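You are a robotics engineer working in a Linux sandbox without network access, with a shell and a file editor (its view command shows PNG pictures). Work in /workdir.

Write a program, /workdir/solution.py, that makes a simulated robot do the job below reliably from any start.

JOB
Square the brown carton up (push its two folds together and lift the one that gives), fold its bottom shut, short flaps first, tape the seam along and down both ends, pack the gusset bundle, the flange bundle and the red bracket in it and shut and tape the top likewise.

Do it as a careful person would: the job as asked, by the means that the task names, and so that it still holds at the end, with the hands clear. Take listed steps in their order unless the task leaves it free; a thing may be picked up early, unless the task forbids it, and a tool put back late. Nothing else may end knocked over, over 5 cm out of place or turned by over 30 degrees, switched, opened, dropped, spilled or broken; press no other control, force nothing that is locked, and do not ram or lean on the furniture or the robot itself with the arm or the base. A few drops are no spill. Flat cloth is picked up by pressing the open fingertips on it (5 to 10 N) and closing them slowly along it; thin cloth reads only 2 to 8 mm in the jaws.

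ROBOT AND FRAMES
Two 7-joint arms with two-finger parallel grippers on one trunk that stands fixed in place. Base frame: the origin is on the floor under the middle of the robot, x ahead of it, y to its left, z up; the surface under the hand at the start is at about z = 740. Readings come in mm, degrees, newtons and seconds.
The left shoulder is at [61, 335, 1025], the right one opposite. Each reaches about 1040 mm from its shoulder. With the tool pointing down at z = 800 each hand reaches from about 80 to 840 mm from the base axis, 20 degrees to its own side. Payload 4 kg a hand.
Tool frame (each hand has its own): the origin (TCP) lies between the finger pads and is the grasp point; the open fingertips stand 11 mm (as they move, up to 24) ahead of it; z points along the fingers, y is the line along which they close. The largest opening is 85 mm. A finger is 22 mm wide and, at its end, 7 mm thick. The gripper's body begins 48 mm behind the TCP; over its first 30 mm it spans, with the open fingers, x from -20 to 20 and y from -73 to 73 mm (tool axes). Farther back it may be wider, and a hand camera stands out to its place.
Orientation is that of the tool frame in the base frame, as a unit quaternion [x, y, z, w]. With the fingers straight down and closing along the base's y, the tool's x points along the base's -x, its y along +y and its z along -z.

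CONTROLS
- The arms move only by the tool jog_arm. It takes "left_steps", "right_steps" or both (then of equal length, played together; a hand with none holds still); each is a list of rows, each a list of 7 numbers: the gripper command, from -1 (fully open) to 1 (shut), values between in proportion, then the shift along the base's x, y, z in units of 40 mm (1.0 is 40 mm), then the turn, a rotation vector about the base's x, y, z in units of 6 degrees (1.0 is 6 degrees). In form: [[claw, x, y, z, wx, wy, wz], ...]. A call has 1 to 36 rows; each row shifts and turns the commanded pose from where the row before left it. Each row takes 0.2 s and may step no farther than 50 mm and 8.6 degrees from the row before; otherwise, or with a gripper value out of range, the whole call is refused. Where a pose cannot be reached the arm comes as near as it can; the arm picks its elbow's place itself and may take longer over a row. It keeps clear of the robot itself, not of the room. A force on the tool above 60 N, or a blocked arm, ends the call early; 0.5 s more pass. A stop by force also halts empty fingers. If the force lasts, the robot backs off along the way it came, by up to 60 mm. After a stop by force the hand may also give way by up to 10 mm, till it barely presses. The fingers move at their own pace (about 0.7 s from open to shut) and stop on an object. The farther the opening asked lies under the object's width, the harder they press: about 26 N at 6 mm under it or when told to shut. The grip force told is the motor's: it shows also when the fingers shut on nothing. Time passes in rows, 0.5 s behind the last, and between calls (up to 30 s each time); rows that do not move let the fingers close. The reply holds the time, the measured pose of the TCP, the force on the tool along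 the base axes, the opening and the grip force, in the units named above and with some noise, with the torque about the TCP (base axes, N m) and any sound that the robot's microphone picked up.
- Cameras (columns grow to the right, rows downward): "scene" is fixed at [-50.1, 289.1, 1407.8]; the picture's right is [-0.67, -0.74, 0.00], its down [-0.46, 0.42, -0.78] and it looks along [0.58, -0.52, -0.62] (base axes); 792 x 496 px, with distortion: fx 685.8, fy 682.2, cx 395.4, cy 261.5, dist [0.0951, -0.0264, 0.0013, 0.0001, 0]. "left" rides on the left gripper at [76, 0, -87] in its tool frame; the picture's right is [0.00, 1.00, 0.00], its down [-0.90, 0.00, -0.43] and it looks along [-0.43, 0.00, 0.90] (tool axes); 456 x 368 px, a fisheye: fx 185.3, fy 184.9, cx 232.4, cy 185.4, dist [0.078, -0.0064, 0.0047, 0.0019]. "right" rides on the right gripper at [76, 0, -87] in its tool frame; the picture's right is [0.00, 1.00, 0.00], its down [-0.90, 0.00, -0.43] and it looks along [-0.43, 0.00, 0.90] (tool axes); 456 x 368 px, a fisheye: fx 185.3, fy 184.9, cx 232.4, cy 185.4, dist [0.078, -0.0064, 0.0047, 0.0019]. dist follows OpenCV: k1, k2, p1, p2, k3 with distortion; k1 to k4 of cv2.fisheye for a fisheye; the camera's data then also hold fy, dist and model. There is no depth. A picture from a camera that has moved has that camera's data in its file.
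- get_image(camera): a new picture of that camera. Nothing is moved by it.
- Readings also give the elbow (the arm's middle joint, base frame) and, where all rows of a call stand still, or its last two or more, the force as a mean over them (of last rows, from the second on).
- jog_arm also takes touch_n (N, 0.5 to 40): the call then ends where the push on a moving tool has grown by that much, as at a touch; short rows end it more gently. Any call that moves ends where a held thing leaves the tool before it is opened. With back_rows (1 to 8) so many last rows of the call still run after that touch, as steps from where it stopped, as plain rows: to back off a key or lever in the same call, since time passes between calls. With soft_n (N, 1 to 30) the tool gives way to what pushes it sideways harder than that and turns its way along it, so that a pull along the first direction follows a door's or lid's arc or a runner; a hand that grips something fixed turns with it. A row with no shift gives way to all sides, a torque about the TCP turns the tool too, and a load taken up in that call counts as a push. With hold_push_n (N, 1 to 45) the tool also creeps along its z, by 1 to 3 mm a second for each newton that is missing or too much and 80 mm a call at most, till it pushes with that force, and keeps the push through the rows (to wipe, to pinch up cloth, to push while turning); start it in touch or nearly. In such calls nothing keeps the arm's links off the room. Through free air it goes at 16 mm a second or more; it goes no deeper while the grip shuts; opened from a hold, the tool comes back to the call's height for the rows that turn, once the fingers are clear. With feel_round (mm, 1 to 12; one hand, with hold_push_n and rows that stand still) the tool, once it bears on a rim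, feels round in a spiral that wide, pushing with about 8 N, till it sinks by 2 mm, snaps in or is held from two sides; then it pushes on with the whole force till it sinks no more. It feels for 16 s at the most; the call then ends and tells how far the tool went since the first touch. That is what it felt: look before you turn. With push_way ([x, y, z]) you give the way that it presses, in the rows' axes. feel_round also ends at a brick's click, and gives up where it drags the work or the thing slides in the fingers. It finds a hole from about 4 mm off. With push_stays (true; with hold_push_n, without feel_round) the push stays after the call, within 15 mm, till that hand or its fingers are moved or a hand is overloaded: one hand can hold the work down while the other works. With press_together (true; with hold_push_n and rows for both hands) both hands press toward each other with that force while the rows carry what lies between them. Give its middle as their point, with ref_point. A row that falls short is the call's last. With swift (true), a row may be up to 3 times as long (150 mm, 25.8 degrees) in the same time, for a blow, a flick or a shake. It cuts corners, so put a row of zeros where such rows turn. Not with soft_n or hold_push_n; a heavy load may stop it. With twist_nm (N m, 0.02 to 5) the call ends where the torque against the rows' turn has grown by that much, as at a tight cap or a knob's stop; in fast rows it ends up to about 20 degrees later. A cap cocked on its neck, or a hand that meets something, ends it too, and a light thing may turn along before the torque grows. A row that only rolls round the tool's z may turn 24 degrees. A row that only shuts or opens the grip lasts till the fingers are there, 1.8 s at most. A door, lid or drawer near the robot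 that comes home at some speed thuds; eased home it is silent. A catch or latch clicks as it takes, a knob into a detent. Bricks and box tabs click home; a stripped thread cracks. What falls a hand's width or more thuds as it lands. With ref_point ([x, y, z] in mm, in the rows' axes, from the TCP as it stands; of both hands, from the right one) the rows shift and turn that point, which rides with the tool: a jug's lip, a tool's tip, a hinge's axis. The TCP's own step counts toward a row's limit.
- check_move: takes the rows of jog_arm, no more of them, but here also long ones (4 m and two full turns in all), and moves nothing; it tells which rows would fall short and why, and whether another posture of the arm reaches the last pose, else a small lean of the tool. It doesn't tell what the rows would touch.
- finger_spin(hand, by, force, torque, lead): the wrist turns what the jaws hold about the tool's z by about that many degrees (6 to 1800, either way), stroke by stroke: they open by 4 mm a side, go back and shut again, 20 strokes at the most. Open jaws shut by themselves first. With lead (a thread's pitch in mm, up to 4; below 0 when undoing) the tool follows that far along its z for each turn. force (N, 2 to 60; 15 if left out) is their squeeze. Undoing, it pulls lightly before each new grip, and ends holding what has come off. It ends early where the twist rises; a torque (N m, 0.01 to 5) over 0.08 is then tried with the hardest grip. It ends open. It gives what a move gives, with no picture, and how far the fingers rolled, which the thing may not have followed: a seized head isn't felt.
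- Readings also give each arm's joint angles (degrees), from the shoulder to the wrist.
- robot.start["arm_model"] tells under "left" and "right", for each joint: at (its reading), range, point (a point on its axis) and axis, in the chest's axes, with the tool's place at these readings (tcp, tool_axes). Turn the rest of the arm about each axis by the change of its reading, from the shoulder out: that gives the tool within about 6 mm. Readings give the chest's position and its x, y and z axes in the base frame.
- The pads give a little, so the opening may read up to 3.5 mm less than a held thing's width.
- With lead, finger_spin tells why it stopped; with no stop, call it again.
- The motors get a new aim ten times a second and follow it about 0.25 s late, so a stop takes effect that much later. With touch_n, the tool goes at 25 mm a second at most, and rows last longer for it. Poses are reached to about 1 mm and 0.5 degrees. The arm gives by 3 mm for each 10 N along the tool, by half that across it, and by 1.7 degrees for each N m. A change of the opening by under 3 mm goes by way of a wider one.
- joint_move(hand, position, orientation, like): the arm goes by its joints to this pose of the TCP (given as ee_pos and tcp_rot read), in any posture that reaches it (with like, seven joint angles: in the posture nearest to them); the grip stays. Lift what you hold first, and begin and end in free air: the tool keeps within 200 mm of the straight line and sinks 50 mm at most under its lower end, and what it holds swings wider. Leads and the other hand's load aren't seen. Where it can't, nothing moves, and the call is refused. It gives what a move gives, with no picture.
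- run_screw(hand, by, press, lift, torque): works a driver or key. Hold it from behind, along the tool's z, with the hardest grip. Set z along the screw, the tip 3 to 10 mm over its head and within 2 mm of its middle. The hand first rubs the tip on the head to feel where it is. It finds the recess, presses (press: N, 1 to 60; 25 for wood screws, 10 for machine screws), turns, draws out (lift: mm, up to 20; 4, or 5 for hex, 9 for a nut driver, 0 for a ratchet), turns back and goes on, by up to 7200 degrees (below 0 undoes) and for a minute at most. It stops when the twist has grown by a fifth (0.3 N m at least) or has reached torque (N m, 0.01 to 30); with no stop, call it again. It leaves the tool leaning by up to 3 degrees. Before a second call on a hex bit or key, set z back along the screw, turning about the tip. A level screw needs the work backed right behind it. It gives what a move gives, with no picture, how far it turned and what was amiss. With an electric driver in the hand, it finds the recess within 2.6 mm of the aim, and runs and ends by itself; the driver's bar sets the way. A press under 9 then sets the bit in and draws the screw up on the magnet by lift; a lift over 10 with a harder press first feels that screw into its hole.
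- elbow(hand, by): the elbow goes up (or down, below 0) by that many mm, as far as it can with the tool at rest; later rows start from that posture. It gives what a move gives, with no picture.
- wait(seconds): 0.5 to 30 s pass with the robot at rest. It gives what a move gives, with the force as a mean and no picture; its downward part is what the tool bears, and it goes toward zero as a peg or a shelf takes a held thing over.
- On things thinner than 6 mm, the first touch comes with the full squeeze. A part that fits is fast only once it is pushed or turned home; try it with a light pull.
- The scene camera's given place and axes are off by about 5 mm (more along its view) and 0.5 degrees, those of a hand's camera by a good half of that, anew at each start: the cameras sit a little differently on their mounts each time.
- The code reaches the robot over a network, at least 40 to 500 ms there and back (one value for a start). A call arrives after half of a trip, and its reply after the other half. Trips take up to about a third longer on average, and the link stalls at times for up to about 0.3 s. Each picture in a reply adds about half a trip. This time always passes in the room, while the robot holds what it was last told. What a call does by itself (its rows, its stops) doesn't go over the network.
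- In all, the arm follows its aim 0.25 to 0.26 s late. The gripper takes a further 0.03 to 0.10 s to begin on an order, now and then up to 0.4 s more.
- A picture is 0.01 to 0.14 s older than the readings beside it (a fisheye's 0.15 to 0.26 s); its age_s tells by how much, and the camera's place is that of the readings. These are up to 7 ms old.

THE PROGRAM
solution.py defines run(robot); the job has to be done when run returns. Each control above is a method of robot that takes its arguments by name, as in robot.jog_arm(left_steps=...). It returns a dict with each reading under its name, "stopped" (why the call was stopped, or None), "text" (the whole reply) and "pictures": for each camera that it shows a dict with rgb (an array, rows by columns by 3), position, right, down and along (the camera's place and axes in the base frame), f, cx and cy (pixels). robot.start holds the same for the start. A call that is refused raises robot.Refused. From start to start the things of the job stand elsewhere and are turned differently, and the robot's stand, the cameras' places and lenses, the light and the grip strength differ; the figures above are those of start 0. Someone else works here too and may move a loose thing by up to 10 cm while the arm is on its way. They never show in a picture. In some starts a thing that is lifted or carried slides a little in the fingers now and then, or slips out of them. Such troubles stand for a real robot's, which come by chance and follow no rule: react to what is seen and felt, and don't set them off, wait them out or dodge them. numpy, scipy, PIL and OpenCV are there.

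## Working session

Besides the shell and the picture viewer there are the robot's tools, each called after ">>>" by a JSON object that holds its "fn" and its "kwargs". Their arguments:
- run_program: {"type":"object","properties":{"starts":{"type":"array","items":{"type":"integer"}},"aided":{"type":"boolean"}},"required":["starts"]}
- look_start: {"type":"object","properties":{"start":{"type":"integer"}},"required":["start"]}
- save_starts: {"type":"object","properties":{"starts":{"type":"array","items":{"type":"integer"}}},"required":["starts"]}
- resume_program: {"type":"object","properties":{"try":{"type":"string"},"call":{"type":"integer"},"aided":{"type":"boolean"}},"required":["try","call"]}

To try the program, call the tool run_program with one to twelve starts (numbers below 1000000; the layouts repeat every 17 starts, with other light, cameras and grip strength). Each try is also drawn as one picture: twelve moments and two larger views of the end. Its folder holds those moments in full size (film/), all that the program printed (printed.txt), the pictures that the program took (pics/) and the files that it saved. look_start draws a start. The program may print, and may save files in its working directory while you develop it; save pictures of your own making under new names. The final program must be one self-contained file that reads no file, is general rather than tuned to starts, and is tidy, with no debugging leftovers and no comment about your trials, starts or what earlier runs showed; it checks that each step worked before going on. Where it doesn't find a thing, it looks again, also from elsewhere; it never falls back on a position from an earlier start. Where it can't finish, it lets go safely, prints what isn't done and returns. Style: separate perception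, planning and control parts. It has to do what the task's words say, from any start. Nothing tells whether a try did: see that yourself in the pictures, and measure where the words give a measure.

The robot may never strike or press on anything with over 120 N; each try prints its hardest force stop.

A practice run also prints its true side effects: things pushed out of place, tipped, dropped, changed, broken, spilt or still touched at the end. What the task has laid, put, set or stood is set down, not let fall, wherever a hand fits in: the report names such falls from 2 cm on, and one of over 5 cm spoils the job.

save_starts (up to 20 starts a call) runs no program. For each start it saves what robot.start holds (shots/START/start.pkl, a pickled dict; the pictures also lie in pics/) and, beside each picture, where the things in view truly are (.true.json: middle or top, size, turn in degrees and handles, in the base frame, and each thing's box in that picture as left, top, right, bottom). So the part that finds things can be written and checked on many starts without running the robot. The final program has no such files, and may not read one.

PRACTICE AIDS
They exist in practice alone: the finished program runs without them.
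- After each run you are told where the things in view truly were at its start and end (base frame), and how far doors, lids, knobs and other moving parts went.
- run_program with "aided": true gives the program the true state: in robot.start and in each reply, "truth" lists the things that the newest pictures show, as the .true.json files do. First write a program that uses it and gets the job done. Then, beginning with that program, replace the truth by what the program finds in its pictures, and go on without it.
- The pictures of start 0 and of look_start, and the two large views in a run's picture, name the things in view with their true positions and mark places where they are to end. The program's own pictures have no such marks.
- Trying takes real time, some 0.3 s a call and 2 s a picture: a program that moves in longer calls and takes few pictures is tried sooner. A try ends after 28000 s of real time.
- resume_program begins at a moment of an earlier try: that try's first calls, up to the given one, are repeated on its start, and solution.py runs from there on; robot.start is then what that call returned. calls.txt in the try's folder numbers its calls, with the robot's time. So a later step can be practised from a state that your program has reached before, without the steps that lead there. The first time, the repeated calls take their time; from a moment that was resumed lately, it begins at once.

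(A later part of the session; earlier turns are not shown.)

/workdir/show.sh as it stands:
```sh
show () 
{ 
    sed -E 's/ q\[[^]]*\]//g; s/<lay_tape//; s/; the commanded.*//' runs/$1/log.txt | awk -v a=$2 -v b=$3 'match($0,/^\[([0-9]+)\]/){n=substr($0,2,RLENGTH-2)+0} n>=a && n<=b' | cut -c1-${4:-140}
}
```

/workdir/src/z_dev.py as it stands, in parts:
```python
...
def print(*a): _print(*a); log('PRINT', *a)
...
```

```bash
cd /workdir; . show.sh; show 061_start75 0 95 190; ls runs/061_start75 runs/061_start75/film
```

```text
mount {'left': array([ 4.6,  1.8, -2.4]), 'right': array([ 2.8,  3.4, -2.1])}
=== step 0 square the carton up from call 0
[1] search<look_for_carton 2s | l [500 213 1076] F[-0.1 -0.2 0.1] g85/0 | r [511 -185 1076] F[-0.4 0.8 -0.5] g85/0 
[2] search<look_for_carton joint_move 12s | r [398 -211 1075] F[-0.7 -0.3 0.4] g85/0 
[3] search<look_for_carton 18s | l [399 145 1075] F[-0.7 -0.1 0.1] g85/0 | r [398 -211 1075] F[-0.3 0.8 0.1] g85/0 
   @4 carton [[0.84]] [495 -76 740] -65.7 [2 0 0 0]  ERR [-2  3  0] 0.3 [2 0 0]
[5] reach_carton<square 23s | l [438 50 1074] F[-0.1 0.6 -0.3] g30/0 | r [616 -337 1076] F[-0.3 0. 0.3] g30/0 
[6] reach_carton<square 25s | l [436 51 865] F[0.8 -0.2 -0.8] g30/0 | r [615 -337 866] F[-0.4 -0.3 -0.1] g30/0 
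   @8 carton [[0.93]] [492 -78 740] -65.2 [2 0 0 0]  ERR [-2  0  0] 0.8 [2 0 0]
[9] reach_carton<square 30s | l [433 49 864] F[0.6 -0.2 0.6] g30/0 | r [614 -338 866] F[-1.1 -0.2 -0.4] g30/0 
[10] square 35s | l [437 40 765] F[0.7 0.3 0.4] g30/0 | r [610 -330 764] F[-1. -0.1 0.8] g30/0 
[11] square 37s | l [443 29 765] F[-9.4 17.7 6.8] g30/1 | r [606 -326 766] F[9.7 -17.6 -0.6] g30/0 
[12] square 40s | l [444 26 764] F[-5.7 12.6 5.4] g30/0 | r [607 -325 812] F[3.7 -10.5 1.3] g30/0 
[13] square 46s | l [492 -78 763] F[-1.8 5.4 -3. ] g30/1 | r [557 -214 887] F[2.9 -6.7 18. ] g30/0 
[14] square 49s | r [560 -222 925] F[0. -0.5 -1.2] g30/0 
[15] square 52s | l [479 -55 864] F[-0.2 0.1 0.7] g30/0 | r [560 -222 985] F[-0.1 0.8 0.7] g30/0 
[16] search<look_for_carton 53s | l [481 -53 1075] F[1.1 -0.4 0.1] g30/0 | r [562 -223 1075] F[1.1 0.3 0.8] g30/0 
[17] search<look_for_carton 58s | l [398 144 1075] F[0.2 -0.4 -0.6] g30/0 | r [516 -230 1074] F[0.6 0.4 -0.4] g85/0 
   @18 carton [[0.92]] [ 557 -211  740] -65.1 [78  0  0  0]  ERR [-7  2  0] -0.1 [80  0  0]
=== step 1 stand it bottom up from call 18
[19] reach_carton<carry joint_move 65s | l [495 -76 1075] F[-0.4 -0.6 -0.1] g30/0 
[20] reach_carton<carry 69s | l [495 -76 1075] F[0.6 0.6 -0.1] g55/0 | r [576 -360 1074] F[-0.2 -0.5 0.6] g55/0 
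[21] reach_carton<carry 71s | l [497 -77 942] F[0.5 -0.7 0.5] g55/0 | r [632 -374 940] F[-0.5 -0.6 0.6] g55/0 
   @23 carton [[0.96]] [ 557 -216  740] -64.8 [79  0  0  0]  ERR [-2  0  0] 0.2 [80  0  0]
[24] reach_carton<carry 75s | l [495 -80 943] F[-0.2 -0.3 -0.2] g55/0 | r [633 -377 941] F[-0.4 0.6 -0.8] g55/0 
[25] clamp<carry 80s | l [497 -87 828] F[-0.1 0.5 -0.5] g55/0 | r [631 -371 826] F[-0.2 -0.7 0.3] g55/0 
[26] clamp<carry 83s | l [508 -109 828] F[-5.6 10.6 2.4] g55/2 | r [621 -353 827] F[5.5 -11.5 0. ] g56/2 
[27] carry<stand_up 90s | l [441 -68 884] F[-0.1 2.4 1.4] g56/0 | r [440 -322 884] F[-0.8 -2.7 -0.4] g55/1 
[28] carry<stand_up 93s | l [440 -67 862] F[-0.1 2.9 2. ] g57/0 | r [441 -324 860] F[0. -3. 0.7] g55/1 !! stopped in row 10 (left hand): the force on the tool changed by as much as was asked
[29] let_go<carry 95s | l [440 -44 863] F[-0.1 0.5 -0.2] g55/0 | r [440 -347 860] F[-0.7 0.1 -0.2] g55/0 
[30] let_go<carry 96s | l [441 -25 994] F[-0.2 0. 0. ] g55/0 | r [440 -368 990] F[-0.4 0.1 -0.2] g55/0 
[31] search<look_for_carton 98s | l [441 -24 1077] F[0.3 -0.8 0.3] g55/0 | r [441 -367 1073] F[0.2 -0.3 -0.3] g55/0 
[32] search<look_for_carton 106s | l [404 131 1076] F[-0.3 0.2 0.5] g55/0 | r [402 -222 1074] F[0. -0.6 0.3] g85/0 
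[33] search<look_for_carton 108s | l [401 144 1076] F[1. -1.5 -0.5] g55/0 | r [399 -210 1075] F[0. 0.8 0.8] g85/0 
   @34 carton [[0.93, 0.56]] [ 450 -151  740] -82.1 [70  0  0  0] 
PRINT Not yet done: stand it bottom up.
=== step 1 stand it bottom up from call 34
[35] reach_carton<carry joint_move 116s | l [431 -14 1075] F[0.5 0.3 0.3] g55/0 
[36] reach_carton<carry 119s | l [431 -13 1076] F[-0.1 0.1 -1. ] g55/0 | r [477 -338 1075] F[0.4 0. 0. ] g55/0 
[37] reach_carton<carry 121s | l [432 -13 939] F[-0.6 -0.4 0.4] g55/0 | r [476 -338 940] F[0. 0.3 0.3] g55/0 
   @39 carton [[0.95]] [ 449 -151  740] -81.4 [69  0  0  0]  ERR [-3  0  0] 0.6 [71  0  0]
[40] reach_carton<carry 124s | l [429 -15 938] F[0.4 -0.1 0.6] g55/0 | r [478 -338 939] F[-0.2 -0.2 -0.2] g55/0 
[41] clamp<carry 127s | l [429 -19 889] F[-0.2 -0.3 0.3] g55/0 | r [479 -337 893] F[1.1 -1.1 3. ] g55/0 !! stopped in row 3 (right hand): the force on the tool changed by as much as was aske
PRINT Trying to stand it bottom up: something is in the way of the fingers.
[42] 129s | l [430 -18 1076] F[0.2 -1.1 0.5] g55/0 | r [476 -334 1075] F[0.1 -0.5 0.5] g55/0 
[43] search<look_for_carton 133s | l [398 146 1077] F[-0.4 0. 0.2] g55/0 | r [405 -169 1076] F[-0.4 0.7 0.3] g85/0 
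   @44 carton [[0.8, 0.54]] [ 451 -179  740] -82.4 [80  0  0  0] 
PRINT Not yet done: stand it bottom up.
=== step 1 stand it bottom up from call 44
[45] reach_carton<carry 142s | l [431 -28 1074] F[0.2 0.1 -0.8] g55/0 | r [472 -353 1074] F[-0.3 -0.1 -0.6] g55/0 
[46] reach_carton<carry 144s | l [430 -27 942] F[0.4 0.7 0.3] g55/0 | r [472 -355 942] F[0.1 -1.2 -0.1] g55/0 
   @48 carton [[0.8]] [ 445 -151  740] -82.1 [72  0  0  0]  ERR [-3 -4  0] -0.1 [70  0  0]
[49] reach_carton<carry 148s | l [430 -28 1073] F[-0.2 0.1 0.3] g55/0 | r [471 -355 1076] F[-0.3 -0.1 -0.1] g55/0 
[50] reach_carton<carry 150s | l [424 -9 1074] F[0.3 0.5 0.1] g55/0 | r [467 -337 1076] F[-0.7 0.6 -0.2] g55/0 
[51] reach_carton<carry 152s | l [424 -9 939] F[0.5 1.2 -0.6] g55/0 | r [466 -338 939] F[0.2 -0.2 0.4] g55/0 
[52] reach_carton<carry 153s | l [424 -9 940] F[0.1 -0.2 -0.3] g55/0 | r [471 -336 940] F[0.7 0.2 -0.3] g55/0 
   @54 carton [[0.96]] [ 449 -151  740] -81.7 [68  0  0  0] 
[55] reach_carton<carry 157s | l [428 -14 938] F[0.1 0.3 -0.5] g55/0 | r [478 -340 939] F[-0.4 -0.3 -0.2] g55/0 
[56] clamp<carry 162s | l [430 -22 824] F[0.4 0.7 -0.2] g55/0 | r [476 -332 824] F[0.1 0.6 -0.3] g55/0 
[57] clamp<carry 165s | l [435 -45 824] F[-2.5 14.6 4.4] g55/3 | r [475 -311 823] F[2. -11.4 -0.4] g56/1 
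[58] carry<stand_up 171s | l [439 -68 885] F[-0.4 -0.4 0.6] g55/0 | r [441 -319 885] F[0.5 0.1 0.2] g56/0 
[59] carry<stand_up 175s | l [440 -68 851] F[-0.3 -0.6 0. ] g55/0 | r [441 -320 850] F[-0.4 -0.1 0.6] g56/0 
[60] let_go<carry 177s | l [440 -43 851] F[0.4 -0.1 0.7] g55/0 | r [441 -345 851] F[0.4 0.2 -0.4] g56/0 
[61] let_go<carry 179s | l [440 -23 980] F[0.5 0.2 0.7] g55/0 | r [441 -366 978] F[-0.7 0.1 0.4] g56/0 
[62] search<look_for_carton 180s | l [440 -21 1077] F[-0.3 0.7 0.3] g55/0 | r [439 -364 1078] F[-0.5 -0.6 -0.5] g56/0 
[63] search<look_for_carton 188s | l [404 131 1077] F[1. -0.3 0.5] g55/0 | r [402 -220 1076] F[0.3 0.1 -0.1] g85/0 
[64] search<look_for_carton 190s | l [401 144 1077] F[-0.2 0.2 -0.4] g55/0 | r [399 -209 1075] F[0.6 0.1 -0.5] g85/0 
   @65 carton [[0.93, 0.52]] [438 -55 740] -97.9 [42  0  0  0] 
PRINT Not yet done: stand it bottom up.
=== step 1 stand it bottom up from call 65
[66] reach_carton<square joint_move 199s | r [405 -297 1075] F[-0.2 -0.1 0.9] g85/0 
[67] reach_carton<square 202s | l [458 83 1076] F[-0.6 0.3 0.8] g30/0 | r [405 -297 1075] F[-0.6 -0.1 0.3] g30/0 
[68] reach_carton<square 204s | l [458 82 867] F[0.8 -0.3 0.3] g30/0 | r [404 -297 966] F[0.3 0.6 0. ] g30/0 
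   @70 carton [[0.95]] [437 -53 740] -97.4 [40  0  0  0] 
[71] reach_carton<square 208s | l [456 84 868] F[0.1 0.6 -0.6] g30/0 | r [405 -296 966] F[0.6 -0.1 0.1] g30/0 
[72] square<stand_up 213s | l [454 78 768] F[0.3 0.3 0.6] g30/0 | r [406 -290 863] F[0.1 0.6 -0.3] g30/0 
[73] square<stand_up 215s | l [453 69 767] F[0.2 7.6 1.3] g30/0 | r [407 -282 863] F[-1.2 -5.2 4.9] g30/0 
[74] square<stand_up 218s | l [445 6 768] F[0.4 0.1 -0.3] g29/0 | r [410 -268 907] F[-0.2 0.7 0.6] g30/0 
[75] square<stand_up 222s | l [443 -21 764] F[-0.7 3.3 -5. ] g29/0 | r [424 -165 882] F[-1.3 -4.7 11.4] g30/0 
[76] square<stand_up 224s | r [421 -177 925] F[-0.2 0.3 0.6] g30/0 
[77] square<stand_up 227s | l [445 7 864] F[-1. 0.4 -0.4] g29/0 | r [422 -177 985] F[-0.3 0.5 0.1] g30/0 
[78] search<look_for_carton 228s | l [445 8 1077] F[0.3 0.7 0.6] g29/0 | r [422 -177 1075] F[0.8 -0.4 -1.1] g30/0 
[79] search<look_for_carton joint_move 236s | r [380 -193 1075] F[0.1 -0.2 0.5] g30/0 
[80] search<look_for_carton 240s | l [402 144 1076] F[0.3 0.1 -0.1] g29/0 | r [380 -193 1075] F[0.1 0.1 -0.2] g85/0 
   @81 carton [[0.92, 0.45]] [ 421 -189  740] -97.4 [79  0  0  0] 
PRINT Not yet done: stand it bottom up.
=== step 1 stand it bottom up from call 81
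[82] reach_carton<carry joint_move 247s | l [440 -40 1075] F[0.2 -0.2 0. ] g29/0 
[83] reach_carton<carry joint_move 252s | r [398 -366 1075] F[1. 0.4 0.8] g85/0 
[84] reach_carton<carry 253s | l [440 -40 1075] F[0.2 0.1 -0.4] g55/0 | r [398 -366 1075] F[-0.1 0. 0.8] g55/0 
[85] reach_carton<carry 255s | l [441 -42 942] F[-0.1 0.9 -0.3] g55/0 | r [398 -367 941] F[-0.3 -0.1 0.8] g55/0 
   @87 carton [[0.96]] [ 420 -194  740] -97.0 [80  0  0  0]  ERR [-2  1  0] 0.0 [81  0  0]
[88] reach_carton<carry 261s | l [439 -45 942] F[0.6 0.6 -0.3] g55/0 | r [399 -372 941] F[-0.3 0.7 0.3] g55/0 
[89] clamp<carry 266s | l [439 -50 827] F[0.8 -0.1 -0.7] g55/0 | r [400 -362 827] F[-0.6 0. -1.3] g55/0 
[90] clamp<carry 269s | l [437 -73 826] F[0. 13.6 3.1] g55/2 | r [404 -340 826] F[-0.1 -13.6 0. ] g56/3 
[91] carry<stand_up 275s | l [443 -62 882] F[0. 14.7 -0.4] g56/3 | r [442 -328 883] F[0.5 -14.3 -0.9] g56/4 
[92] carry<stand_up 278s | l [443 -62 864] F[0. 2.8 0.1] g55/0 | r [442 -329 864] F[-0.3 -2.3 0.1] g55/1 !! stopped in row 9 (right hand): the force on the tool changed by as much as was ask
[93] let_go<carry 280s | l [443 -38 864] F[0.3 0.7 0.2] g55/0 | r [441 -354 864] F[-0.3 -0.3 0.5] g55/0 
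[94] let_go<carry 281s | l [442 -19 995] F[-0.6 0.9 -0.1] g55/0 | r [442 -374 993] F[-0.9 -0.5 0.6] g55/0 
[95] search<look_for_carton 282s | l [441 -18 1075] F[-0.4 -0.8 0.2] g55/0 | r [441 -372 1073] F[0.2 0.6 -0.6] g55/0 
runs/061_start75:
calls.txt
ds
film
film.png
log.txt
pics
printed.txt
solution.py
st

runs/061_start75/film:
00_0s.png
01_30s.png
02_52s.png
03_80s.png
04_106s.png
05_142s.png
06_171s.png
07_224s.png
08_269s.png
09_352s.png
10_430s.png
11_540s.png
```

```bash
cd /workdir; python3 -c "
import cv2,numpy as np,glob
fs=['03_80s','04_106s','06_171s','08_269s']
ims=[cv2.imread(f'runs/061_start75/film/{f}.png') for f in fs]
print(ims[0].shape)
ims=[cv2.resize(i,(800,int(800*i.shape[0]/i.shape[1]))) for i in ims]
cv2.imwrite('v/m.png',np.vstack([np.hstack(ims[:2]),np.hstack(ims[2:])]))"; grep -h -E "carry<stand_up|clamp<carry" runs/06[01]_*/log.txt runs/059_*/log.txt | sed -E 's/ q\[[^]]*\]//g' | cut -c1-125 | awk 'NR<=400' | grep -E "^\[(2[4-9]|3[0-2])\]" | awk '{print}' | head -120
```

```text
(400, 640, 3)
[27] clamp<carry 92s | l [465 -198 827] F[0.7 -0.1 0.2] g56/0 | r [575 -490 825] F[0.8 0.9 -0.2] g55/0 
[28] clamp<carry 95s | l [472 -222 827] F[-5.8 12.7 3.1] g56/2 | r [568 -473 827] F[6.4 -13.7 0.3] g56/2 
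[29] carry<stand_up 103s | l [442 -62 881] F[0.1 13. -0.8] g56/3 | r [441 -327 883] F[1.4 -13.3 -0.4] g56/4 
[30] carry<stand_up 105s | l [443 -61 865] F[0.2 2.4 -0.2] g55/0 | r [441 -328 868] F[-1.1 -3.4 -0.5] g55/1 !! stopped in row
[25] clamp<carry 76s | l [412 -158 827] F[0.3 -0.4 -0.1] g55/0 | r [419 -471 827] F[0.3 0.5 0. ] g55/0 
[26] clamp<carry 79s | l [414 -180 826] F[-1.1 13. 2.8] g56/3 | r [419 -450 828] F[0.6 -13.1 -0.1] g56/2 
[27] carry<stand_up 86s | l [442 -62 883] F[-0.3 14.1 0.3] g56/5 | r [441 -328 883] F[0.8 -13.3 0. ] g57/4 
[28] carry<stand_up 88s | l [442 -63 866] F[-0.3 2.6 0.5] g55/0 | r [441 -330 865] F[-0.1 -2. 0.7] g55/1 !! stopped in row 8 
[27] clamp<carry 87s | l [404 -145 828] F[-0.5 0.4 0.2] g55/0 | r [285 -436 829] F[0.7 0.5 0. ] g55/0 
[28] clamp<carry 89s | l [399 -166 828] F[4.6 12.3 2.8] g56/2 | r [298 -416 828] F[-4.6 -11.1 -0.3] g56/2 
[29] carry<stand_up 96s | l [443 -64 881] F[0.5 13.9 -1.3] g56/4 | r [441 -329 884] F[0. -13.5 0.6] g56/4 
[30] carry<stand_up 98s | l [443 -61 863] F[-0.6 2.4 0.9] g54/0 | r [441 -329 868] F[0. -3.1 0.8] g54/1 !! stopped in row 8 (
[25] clamp<carry 88s | l [427 -181 827] F[0.4 -0.9 0. ] g55/0 | r [556 -468 828] F[0. 0.2 0.2] g55/0 
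[26] clamp<carry 90s | l [436 -204 827] F[-6.6 13.2 3.5] g57/3 | r [546 -449 828] F[6.8 -13.9 -0.4] g56/2 
[27] carry<stand_up 97s | l [443 -63 882] F[-0.7 14.2 0.3] g56/4 | r [440 -329 882] F[0.3 -14.7 -0.8] g56/3 
[28] carry<stand_up 100s | l [442 -62 865] F[0. 2.5 0.5] g54/1 | r [440 -329 864] F[-0.1 -3.2 0.6] g55/0 !! stopped in row 9 
[26] clamp<carry 92s | l [490 -160 828] F[-1. 0.7 0.7] g56/0 | r [397 -459 828] F[-0.3 0.6 0.9] g55/0 
[27] clamp<carry 94s | l [487 -182 828] F[2.9 12. 2.1] g56/2 | r [405 -438 829] F[-3.7 -11.5 -0.3] g56/2 
[28] carry<stand_up 102s | l [442 -63 883] F[-0.7 13.1 0.7] g56/4 | r [443 -329 883] F[0.3 -12.7 -1.1] g56/3 
[29] carry<stand_up 104s | l [443 -62 864] F[-0.4 2.9 0.5] g55/0 | r [442 -328 864] F[1. -1.7 1.8] g56/1 !! stopped in row 9 
[25] clamp<carry 77s | l [414 -208 828] F[-0.9 0.2 0. ] g55/0 | r [370 -517 828] F[-0.1 -0.4 -0.2] g55/0 
[26] clamp<carry 80s | l [413 -230 827] F[0.6 11. 3.5] g55/2 | r [374 -497 828] F[-1.4 -10.7 -0.8] g56/2 
[27] carry<stand_up 87s | l [443 -63 881] F[0.7 12.8 -1.2] g56/3 | r [442 -329 884] F[-0.2 -12. 0.7] g55/4 
[28] carry<stand_up 89s | l [443 -62 864] F[0.8 0.5 -0.2] g55/0 | r [442 -329 867] F[-0.6 -1. 1.2] g56/1 !! stopped in row 9 
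[27] clamp<carry 91s | l [500 -89 827] F[-0.2 0.5 -0.1] g55/0 | r [627 -376 827] F[0.7 -0.2 0.1] g55/0 
[28] clamp<carry 93s | l [511 -112 826] F[-4.4 10.7 1.1] g56/2 | r [619 -358 826] F[5.3 -10.3 -0.4] g56/1 
[29] carry<stand_up 101s | l [442 -62 883] F[0.1 13.6 0.4] g56/3 | r [441 -328 883] F[0.6 -13.3 -0.1] g56/4 
[30] carry<stand_up 103s | l [443 -62 865] F[-0.1 3. -0.3] g55/0 | r [441 -328 866] F[0.5 -2.9 0.3] g56/0 !! stopped in row 8
[25] clamp<carry 80s | l [500 -238 827] F[-0.5 -0.8 -0.3] g55/0 | r [472 -552 826] F[0.1 0.2 0.3] g55/0 
[26] clamp<carry 82s | l [501 -262 826] F[-0.5 12.1 2.5] g56/2 | r [474 -529 827] F[0.1 -11.8 -0.2] g55/1 
[27] carry<stand_up 90s | l [443 -62 882] F[-0.2 14. -0.1] g56/4 | r [441 -328 883] F[0.6 -13.8 0.1] g56/3 
[28] carry<stand_up 92s | l [443 -62 863] F[-0.1 2.6 1.2] g55/0 | r [441 -329 864] F[0.7 -3. 0.5] g54/1 !! stopped in row 9 (
[27] clamp<carry 102s | l [431 -126 829] F[-0.9 0.3 0. ] g55/0 | r [328 -424 828] F[0.1 -0.2 -0.3] g55/0 
[28] clamp<carry 104s | l [426 -147 827] F[2.6 11.5 1.8] g56/2 | r [340 -402 828] F[-3.8 -12.9 -0.4] g56/2 
[29] carry<stand_up 112s | l [442 -62 881] F[-0.4 12.9 -0.6] g55/3 | r [442 -328 884] F[0.9 -13.1 0.1] g56/4 
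[30] carry<stand_up 115s | l [442 -61 861] F[-0.4 2. 0.4] g54/0 | r [441 -328 864] F[1. -1.9 0.5] g55/0 !! stopped in row 9 (
[25] clamp<carry 77s | l [460 -102 828] F[0.6 0.6 -0.1] g55/0 | r [534 -406 827] F[0.3 0.6 0.3] g55/0 
[26] clamp<carry 79s | l [465 -126 827] F[-3.5 12.4 3.6] g56/3 | r [530 -387 827] F[3. -12.7 -0.6] g55/1 
[27] carry<stand_up 86s | l [443 -63 884] F[-0.6 13.7 -0.1] g56/3 | r [442 -329 883] F[-0.1 -13.7 -0.5] g56/4 
[28] carry<stand_up 88s | l [442 -62 864] F[-0.7 3.4 0.4] g55/0 | r [441 -329 864] F[-0.3 -1.4 1. ] g55/0 !! stopped in row 9
[26] clamp<carry 87s | l [410 -151 828] F[0.4 0.1 0.2] g55/0 | r [417 -466 827] F[0.5 0.2 0. ] g55/0 
[27] clamp<carry 89s | l [413 -176 827] F[-1.2 11.9 2.5] g56/2 | r [419 -445 827] F[-0.1 -13. -0.6] g55/2 
[28] carry<stand_up 96s | l [441 -62 883] F[-0.1 12.3 0.5] g56/3 | r [442 -329 883] F[0. -12.9 -0.8] g56/3 
[29] carry<stand_up 99s | l [442 -62 862] F[-0.3 1.8 0.4] g55/1 | r [442 -329 863] F[0.8 -2.6 -0.6] g55/1 !! stopped in row 9
[26] clamp<carry 82s | l [405 -143 828] F[0.3 0.4 -0.2] g55/0 | r [290 -435 827] F[-0.3 -0.8 -0.2] g55/0 
[27] clamp<carry 84s | l [399 -164 828] F[3.1 11.8 2.4] g56/2 | r [302 -414 827] F[-4.6 -12.6 0.4] g56/2 
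[28] carry<stand_up 92s | l [442 -63 882] F[-0.3 11.9 -0.8] g56/3 | r [442 -328 883] F[0.4 -14. 0.3] g56/4 
[29] carry<stand_up 94s | l [443 -62 866] F[-0.6 1.5 0.2] g55/0 | r [443 -329 868] F[-0.7 -2.8 0.6] g54/0 !! stopped in row 8
[25] clamp<carry 82s | l [428 -181 828] F[-0.5 0.3 -0.2] g56/0 | r [550 -469 829] F[-0.7 -0.2 -0.3] g55/0 
[26] clamp<carry 84s | l [437 -203 827] F[-4.8 12.3 3.3] g56/2 | r [541 -451 829] F[5.7 -12.1 -0.4] g56/1 
[27] carry<stand_up 92s | l [443 -63 882] F[0.4 13. -2. ] g53/3 | r [440 -329 883] F[-0.1 -13.5 -0.2] g56/3 
[28] carry<stand_up 94s | l [443 -62 865] F[-0.4 2.5 -0.7] g52/0 | r [441 -330 868] F[-0.1 -2.5 1.7] g55/0 !! stopped in row 
[26] clamp<carry 98s | l [492 -158 828] F[0. -0.1 0.6] g55/0 | r [396 -456 828] F[0.7 -0.6 -0.3] g55/0 
[27] clamp<carry 100s | l [489 -180 827] F[2.2 10.8 1.1] g56/1 | r [405 -435 828] F[-2.8 -11.3 -0.2] g56/2 
[28] carry<stand_up 109s | l [442 -62 882] F[-0.1 12.5 -0.7] g56/3 | r [442 -328 883] F[0.3 -12.7 -0.6] g54/5 
[29] carry<stand_up 111s | l [442 -61 865] F[-0.3 2.3 0.3] g55/1 | r [442 -329 867] F[0.3 -2.4 0.7] g52/0 !! stopped in row 8
[25] clamp<carry 80s | l [497 -87 828] F[-0.1 0.5 -0.5] g55/0 | r [631 -371 826] F[-0.2 -0.7 0.3] g55/0 
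[26] clamp<carry 83s | l [508 -109 828] F[-5.6 10.6 2.4] g55/2 | r [621 -353 827] F[5.5 -11.5 0. ] g56/2 
[27] carry<stand_up 90s | l [441 -68 884] F[-0.1 2.4 1.4] g56/0 | r [440 -322 884] F[-0.8 -2.7 -0.4] g55/1 
[28] carry<stand_up 93s | l [440 -67 862] F[-0.1 2.9 2. ] g57/0 | r [441 -324 860] F[0. -3. 0.7] g55/1 !! stopped in row 10 (
[26] clamp<carry 86s | l [500 -237 829] F[0.6 -0.8 -0.8] g55/0 | r [476 -551 827] F[-0.2 0.6 0. ] g55/0 
[27] clamp<carry 88s | l [500 -261 828] F[-1. 10.6 3.4] g56/2 | r [478 -529 827] F[-2. -11.1 -0.7] g56/1 
[28] carry<stand_up 96s | l [442 -63 882] F[-0.2 14.1 -0.1] g56/4 | r [442 -328 882] F[0.4 -13.9 -0.1] g56/3 
[29] carry<stand_up 98s | l [442 -62 862] F[-0.8 3.1 0.9] g55/0 | r [442 -329 863] F[0. -1.7 0.9] g55/0 !! stopped in row 9 (
[28] clamp<carry 100s | l [368 -125 827] F[-0.4 -0.7 -0.3] g56/0 | r [448 -427 827] F[0.1 0.1 0. ] g55/0 
[29] clamp<carry 103s | l [374 -148 826] F[-3.6 12.6 1.3] g57/1 | r [444 -407 828] F[3.7 -12.5 -0.5] g56/2 
[30] carry<stand_up 110s | l [441 -63 883] F[-0.4 12.6 -0.9] g58/3 | r [441 -328 884] F[-0.1 -11.9 0.1] g56/3 
[31] carry<stand_up 112s | l [445 -62 863] F[-0.6 2.5 0.3] g54/0 | r [441 -330 863] F[0.3 -2.9 0.1] g55/0 !! stopped in row 1
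[28] clamp<carry 102s | l [492 -128 828] F[0.8 -0.5 -0.8] g55/0 | r [570 -434 827] F[-0.4 -0.6 0. ] g54/0 
[29] clamp<carry 104s | l [498 -151 827] F[-2.5 9. 1. ] g56/1 | r [564 -413 827] F[2.3 -9.8 -0.2] g55/1 
[30] carry<stand_up 111s | l [442 -64 883] F[-0.5 11.1 -0.3] g56/3 | r [442 -329 884] F[-0.2 -11.4 -0.2] g56/2 
[31] carry<stand_up 114s | l [442 -63 864] F[0.4 1.9 0.7] g55/0 | r [441 -330 865] F[0.3 -1.5 0.6] g55/1 !! stopped in row 9 
[25] clamp<carry 79s | l [392 -174 828] F[-0.6 -0.7 -1. ] g55/0 | r [289 -471 828] F[-0.5 -0.5 -0.6] g55/0 
[26] clamp<carry 81s | l [387 -196 827] F[2.3 11.4 1.5] g55/2 | r [299 -450 828] F[-3.7 -11.1 -0.5] g56/2 
[27] carry<stand_up 88s | l [444 -58 900] F[-0.2 0.7 0.1] g55/0 | r [437 -332 900] F[-0.2 -0.3 0.2] g55/0 
```

View /workdir/v/m.png

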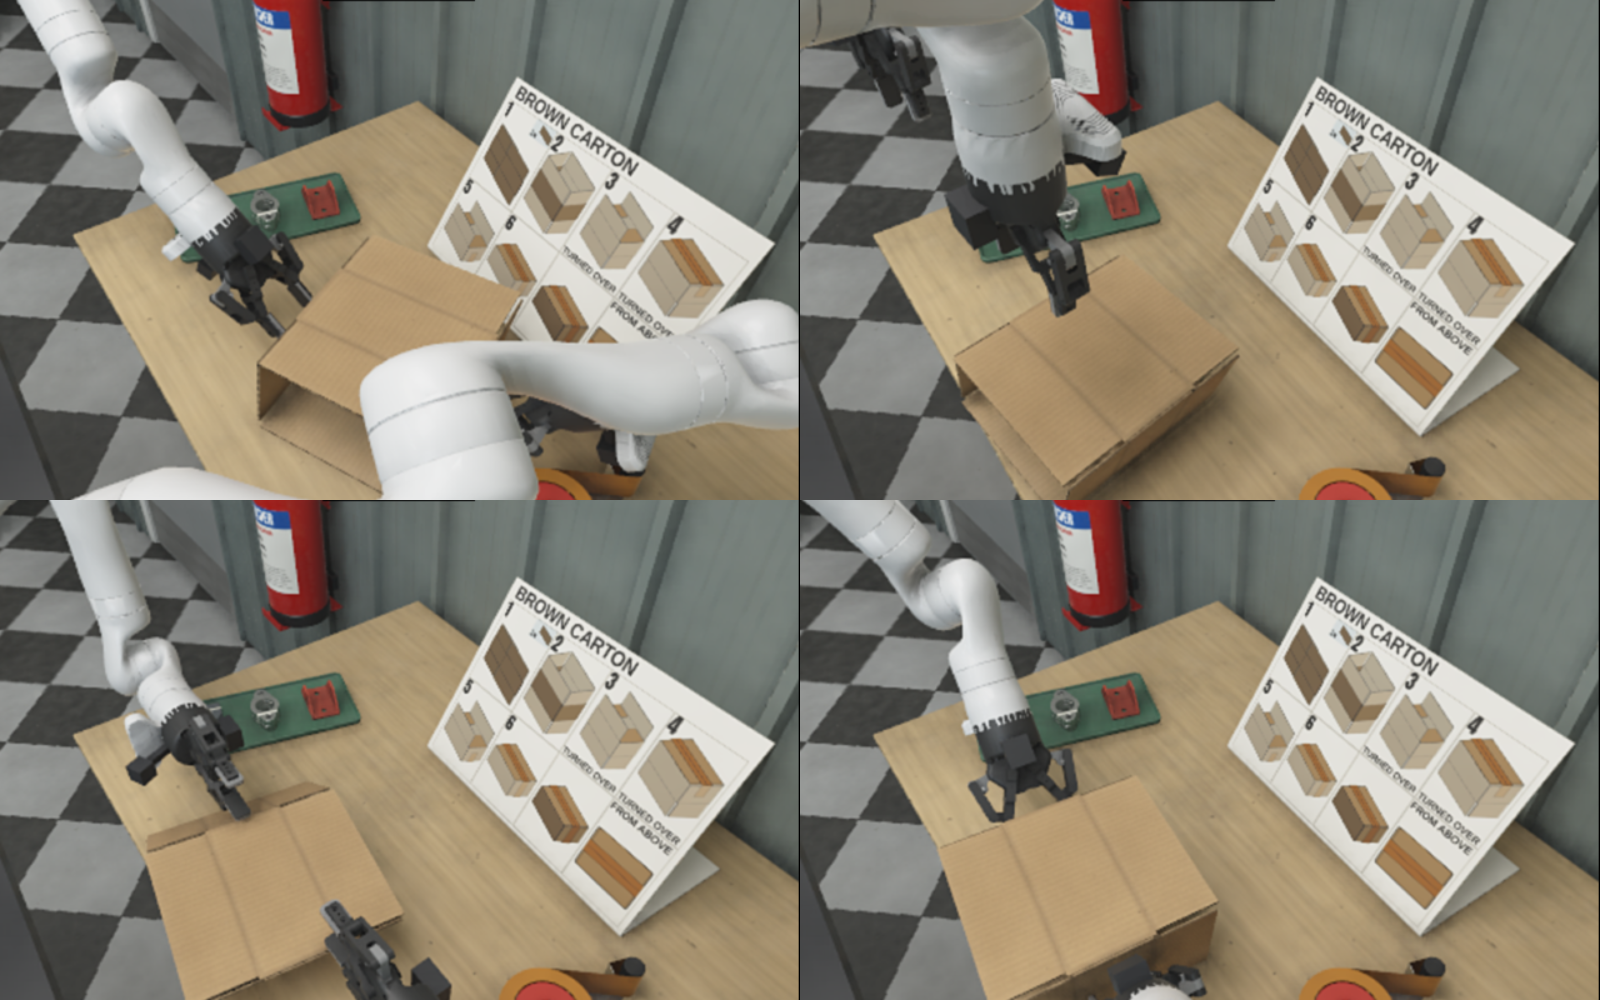

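```bash
cd /workdir; for d in runs/05[5-9]_* runs/06*; do n=$(grep -c "left the tool\|no longer\|slip" $d/log.txt 2>/dev/null); t=$(grep -c "=== step" $d/log.txt); if [ "$n" != 0 ]; then echo "## $d steps=$t"; grep -E "left the tool|no longer|slip" $d/log.txt | sed -E 's/ q\[[^]]*\]//g' | cut -c1-200; else echo "## $d steps=$t -"; fi; done 2>/dev/null | head -150
```

```text
## runs/055_start0 steps=15
[30] carry<stand_up 88s | l [440 -56 862] F[-0.8 0. 0.5] g55/0 | r [443 -333 863] F[-0.5 -0.8 0.7] g55/0 !! stopped in row 3 (left hand): the held thing left the tool; the commanded pose is now the me
[87] take_gun<tape 272s | r [534 -694 985] F[0.1 0. 0.9] g0/19 !! stopped in row 9 (right hand): the held thing left the tool; the commanded pose is now the measured one
PRINT Trying to tape the bottom: a hand was stopped (stopped in row 9 (right hand): the held thing left the tool; the commanded pose is now the measured one).
[192] carry<turn_over 530s | l [440 -60 899] F[-0.5 2.5 1.4] g55/0 | r [451 -332 902] F[-0.4 -2.5 1.1] g55/0 !! stopped in row 3 (left hand): the held thing left the tool; the commanded pose is now th
PRINT Trying to turn it over: a hand was stopped (stopped in row 3 (left hand): the held thing left the tool; the commanded pose is now the measured one).
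[202] carry<turn_over 553s | l [439 -62 927] F[0.3 2.2 -1.4] g55/0 | r [443 -329 928] F[0.8 -1. -0.6] g54/1 !! stopped in row 23 (left hand): the held thing left the tool; the commanded pose is now th
PRINT Trying to turn it over: a hand was stopped (stopped in row 23 (left hand): the held thing left the tool; the commanded pose is now the measured one).
[235] carry<turn_over 632s | l [443 -58 802] F[0. 0. 0.7] g55/0 | r [445 -333 803] F[-0.4 0.4 0.2] g55/0 !! stopped in row 3 (left hand): the held thing left the tool; the commanded pose is now the me
## runs/055_start1 steps=14
[31] carry<stand_up 93s | l [441 -55 861] F[1. 1.7 -0.9] g55/0 | r [439 -333 862] F[-0.4 -0.5 0.6] g55/0 !! stopped in row 4 (left hand): the held thing left the tool; the commanded pose is now the me
[113] leave_top<lay_tape 322s | l [352 -245 947] F[0.5 -1. 2.1] g85/0 !! heard: rip / stopped in row 4 (left hand): the held thing left the tool; the commanded pose is now the measured one
[174] carry<turn_over 490s | l [446 -54 802] F[0. 0.1 -0.6] g55/0 | r [444 -335 803] F[0.1 -0.1 -0.1] g55/0 !! stopped in row 4 (left hand): the held thing left the tool; the commanded pose is now the
[288] take_gun<tape 776s | r [441 -557 985] F[0.1 -0.1 0. ] g0/33 !! stopped in row 9 (right hand): the held thing left the tool; the commanded pose is now the measured one
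PRINT Trying to tape the top: a hand was stopped (stopped in row 9 (right hand): the held thing left the tool; the commanded pose is now the measured one).
[333] leave_top<lay_tape 869s | l [353 -246 868] F[0.3 -0.4 2.3] g85/0 !! stopped in row 3 (left hand): the held thing left the tool; the commanded pose is now the measured one
[338] press<lay_tape 888s | r [231 -329 1037] F[-0.6 -0.5 -0.3] g0/34 !! heard: snap, thud / stopped in row 16 (right hand): the held thing left the tool; the commanded pose is now the measured one
PRINT Trying to tape the top: a hand was stopped (stopped in row 16 (right hand): the held thing left the tool; the commanded pose is now the measured one).
## runs/055_start14 steps=12
[32] carry<stand_up 95s | l [441 -56 864] F[0.5 0.4 0.6] g55/0 | r [440 -334 862] F[0.2 -1. 0.2] g53/0 !! stopped in row 4 (left hand): the held thing left the tool; the commanded pose is now the meas
[181] carry<turn_over 491s | l [444 -56 803] F[0.2 0.6 0.3] g55/0 | r [444 -333 801] F[-0.5 0.4 -0.2] g55/0 !! stopped in row 3 (right hand): the held thing left the tool; the commanded pose is now th
## runs/055_start7 steps=7
[30] carry<stand_up 85s | l [439 -57 862] F[0.1 -0.4 0.1] g55/0 | r [440 -333 862] F[1. -0.6 -0.8] g54/0 !! stopped in row 3 (left hand): the held thing left the tool; the commanded pose is now the me
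[111] leave_top<lay_tape 319s | l [352 -245 942] F[-0.8 -0.1 1.2] g85/0 !! stopped in row 3 (left hand): the held thing left the tool; the commanded pose is now the measured one
[114] press<lay_tape 334s | r [258 -318 1119] F[0. -0.4 0.4] g0/25 !! heard: snap, thud / stopped in row 10 (right hand): the held thing left the tool; the commanded pose is now the measured one
PRINT Trying to tape the bottom: a hand was stopped (stopped in row 10 (right hand): the held thing left the tool; the commanded pose is now the measured one).
## runs/055_start8 steps=15
[54] carry<stand_up 114s | l [440 -57 862] F[0.5 1.1 -0.4] g55/0 | r [441 -332 862] F[0.3 0. -0.1] g55/0 !! stopped in row 3 (left hand): the held thing left the tool; the commanded pose is now the me
[135] leave_top<lay_tape 344s | l [347 -246 946] F[-0.3 0.3 -0.1] g85/0 !! stopped in row 4 (left hand): the held thing left the tool; the commanded pose is now the measured one
[196] carry<turn_over 515s | l [446 -53 802] F[0.4 0.7 0.9] g55/0 | r [446 -337 802] F[-0.5 0. -0.2] g55/0 !! stopped in row 4 (left hand): the held thing left the tool; the commanded pose is now the 
[343] leave_top<lay_tape 888s | l [354 -245 869] F[0. -0.1 0. ] g86/0 !! stopped in row 3 (left hand): the held thing left the tool; the commanded pose is now the measured one
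[351] put_gun_back<tape 913s | r [347 -402 1035] F[-0.2 0. -0.6] g0/26 !! heard: snap / stopped in row 7 (right hand): the held thing left the tool; the commanded pose is now the measured one
## runs/055_start9 steps=3 -
## runs/056_start0 steps=0
[192] 530s | l [439 -60 914] F[0.2 1.7 0.4] g55/1 | r [450 -332 919] F[0.1 -0.9 1.3] g55/0 !! stopped in row 4 (left hand): the held thing left the tool; the commanded pose is now the measured one
PRINT stopped in row 4 (left hand): the held thing left the tool; the commanded pose is now the measured one t: 530.5
## runs/058_start37 steps=9
[109] leave_top<lay_tape 345s | l [368 -257 941] F[-0.3 -0.8 2.6] g86/0 !! stopped in row 3 (left hand): the held thing left the tool; the commanded pose is now the measured one
## runs/058_start39 steps=9 -
## runs/058_start41 steps=9
[107] leave_top<lay_tape 327s | l [366 -261 945] F[0.3 -0.3 -1. ] g85/0 !! stopped in row 4 (left hand): the held thing left the tool; the commanded pose is now the measured one
## runs/058_start42 steps=9
[107] leave_top<lay_tape 322s | l [368 -256 944] F[0. 0.1 0.8] g85/1 !! stopped in row 3 (left hand): the held thing left the tool; the commanded pose is now the measured one
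[376] take_gun<tape 979s | r [486 -624 985] F[-0.6 -0.2 -0.6] g0/24 !! stopped in row 8 (right hand): the held thing left the tool; the commanded pose is now the measured one
PRINT Trying to tape the bottom: a hand was stopped (stopped in row 8 (right hand): the held thing left the tool; the commanded pose is now the measured one).
[423] bring_gun_to_seam<tape 1088s | r [459 -428 1144] F[0.4 0.9 0.7] g0/26 !! heard: thud / stopped in row 21 (right hand): the held thing left the tool; the commanded pose is now the measured one
## runs/058_start43 steps=9 -
## runs/058_start50 steps=9 -
## runs/059_start39 steps=14 -
## runs/060_start51 steps=10
[114] leave_top<lay_tape 362s | l [370 -261 950] F[0.4 -0.1 3.3] g85/0 !! heard: rip / stopped in row 4 (left hand): the held thing left the tool; the commanded pose is now the measured one
[139] put_gun_down<tape 439s | r [497 -658 1032] F[0.8 1.1 0.3] g0/28 !! heard: thud / stopped in row 15 (right hand): the held thing left the tool; the commanded pose is now the measured one
## runs/060_start52 steps=5 -
## runs/060_start53 steps=14
[108] leave_top<lay_tape 320s | l [367 -259 946] F[-1.2 0.9 0.8] g85/0 !! stopped in row 4 (left hand): the held thing left the tool; the commanded pose is now the measured one
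[333] leave_top<lay_tape 871s | l [368 -262 867] F[0.3 -0.5 2.5] g85/0 !! heard: rip / stopped in row 3 (left hand): the held thing left the tool; the commanded pose is now the measured one
## runs/060_start54 steps=14
[286] let_go<slide_to 785s | l [524 -138 830] F[0.4 -0.1 0.5] g54/0 | r [323 -307 830] F[1.1 -0.7 0.6] g55/0 !! stopped in row 4 (left hand): the held thing left the tool; the commanded pose is now th
## runs/060_start55 steps=14
[133] put_gun_down<tape 415s | r [459 -544 1008] F[-0.2 -0.4 0.1] g0/22 !! heard: thud / stopped in row 18 (right hand): the held thing left the tool; the commanded pose is now the measured one
[317] leave_top<lay_tape 878s | l [370 -259 872] F[0.5 -0.2 -0.8] g85/0 !! heard: rip / stopped in row 4 (left hand): the held thing left the tool; the commanded pose is now the measured one
## runs/060_start56 steps=16
[91] bring_gun_to_seam<tape 312s | r [443 -430 1149] F[0. -0.1 0.4] g0/33 !! heard: thud / stopped in row 18 (right hand): the held thing left the tool; the commanded pose is now the measured one
PRINT Trying to tape the bottom: the tape gun has slipped out of the hand.
[165] leave_top<lay_tape 476s | l [360 -257 945] F[-0.8 -0.7 -0.8] g85/0 !! stopped in row 4 (left hand): the held thing left the tool; the commanded pose is now the measured one
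[236] carry<turn_over 660s | l [447 -59 931] F[0.3 2.3 0.6] g55/1 | r [442 -329 933] F[-0.2 -1.5 -1.4] g55/0 !! stopped in row 15 (left hand): the held thing left the tool; the commanded pose is now t
[380] leave_top<lay_tape 1043s | l [368 -256 866] F[-0.3 0.4 -0.1] g85/0 !! stopped in row 3 (left hand): the held thing left the tool; the commanded pose is now the measured one
## runs/060_start57 steps=14 -
## runs/060_start58 steps=14
[112] leave_top<lay_tape 340s | l [370 -263 947] F[-0.5 -0.2 2.7] g85/0 !! stopped in row 4 (left hand): the held thing left the tool; the commanded pose is now the measured one
## runs/060_start59 steps=14 -
## runs/060_start60 steps=14
[111] leave_top<lay_tape 380s | l [368 -258 941] F[0.5 0. -0.2] g85/0 !! stopped in row 3 (left hand): the held thing left the tool; the commanded pose is now the measured one
[329] leave_top<lay_tape 1025s | l [372 -258 867] F[-0.2 0.6 2.6] g85/0 !! stopped in row 3 (left hand): the held thing left the tool; the commanded pose is now the measured one
## runs/060_start61 steps=14
[109] leave_top<lay_tape 330s | l [370 -264 946] F[0.2 0.2 2.3] g85/0 !! stopped in row 4 (left hand): the held thing left the tool; the commanded pose is now the measured one
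## runs/060_start62 steps=5 -
## runs/061_start69 steps=16
PRINT The gusset bundle has slipped out of the hand.
PRINT The flange bundle has slipped out of the hand.
## runs/061_start70 steps=5 -
## runs/061_start71 steps=5 -
## runs/061_start72 steps=5
[169] right_gun<return_gun 488s | r [659 -576 1050] F[0. -0.1 0.5] g0/34 !! stopped in row 33 (right hand): the held thing left the tool; the commanded pose is now the measured one
## runs/061_start73 steps=5
[136] right_gun<return_gun 448s | r [359 -499 886] F[0.7 0. -0.5] g21/0 !! stopped in row 20 (right hand): the held thing left the tool; the commanded pose is now the measured one
## runs/061_start74 steps=6 -
## runs/061_start75 steps=9 -
## runs/061_start76 steps=5 -
## runs/061_start79 steps=16
PRINT The flange bundle has slipped out of the hand.
## runs/061_start80 steps=18
[183] carry<turn_over 528s | l [439 -57 931] F[-0.4 0.9 0.3] g55/0 | r [441 -334 931] F[-0.4 -0.3 0.6] g55/0 !! stopped in row 12 (left hand): the held thing left the tool; the commanded pose is now t
PRINT The gusset bundle has slipped out of the hand.
PRINT The red bracket has slipped out of the hand.
## runs/061_start82 steps=15
[183] carry<turn_over 562s | l [442 -55 935] F[0.2 0.5 -0.2] g55/0 | r [442 -334 936] F[-0.7 0.4 0.2] g55/0 !! heard: thud / stopped in row 17 (left hand): the held thing left the tool; the commanded 
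PRINT The red bracket has slipped out of the hand.
## runs/061_start84 steps=15
PRINT The flange bundle has slipped out of the hand.
```

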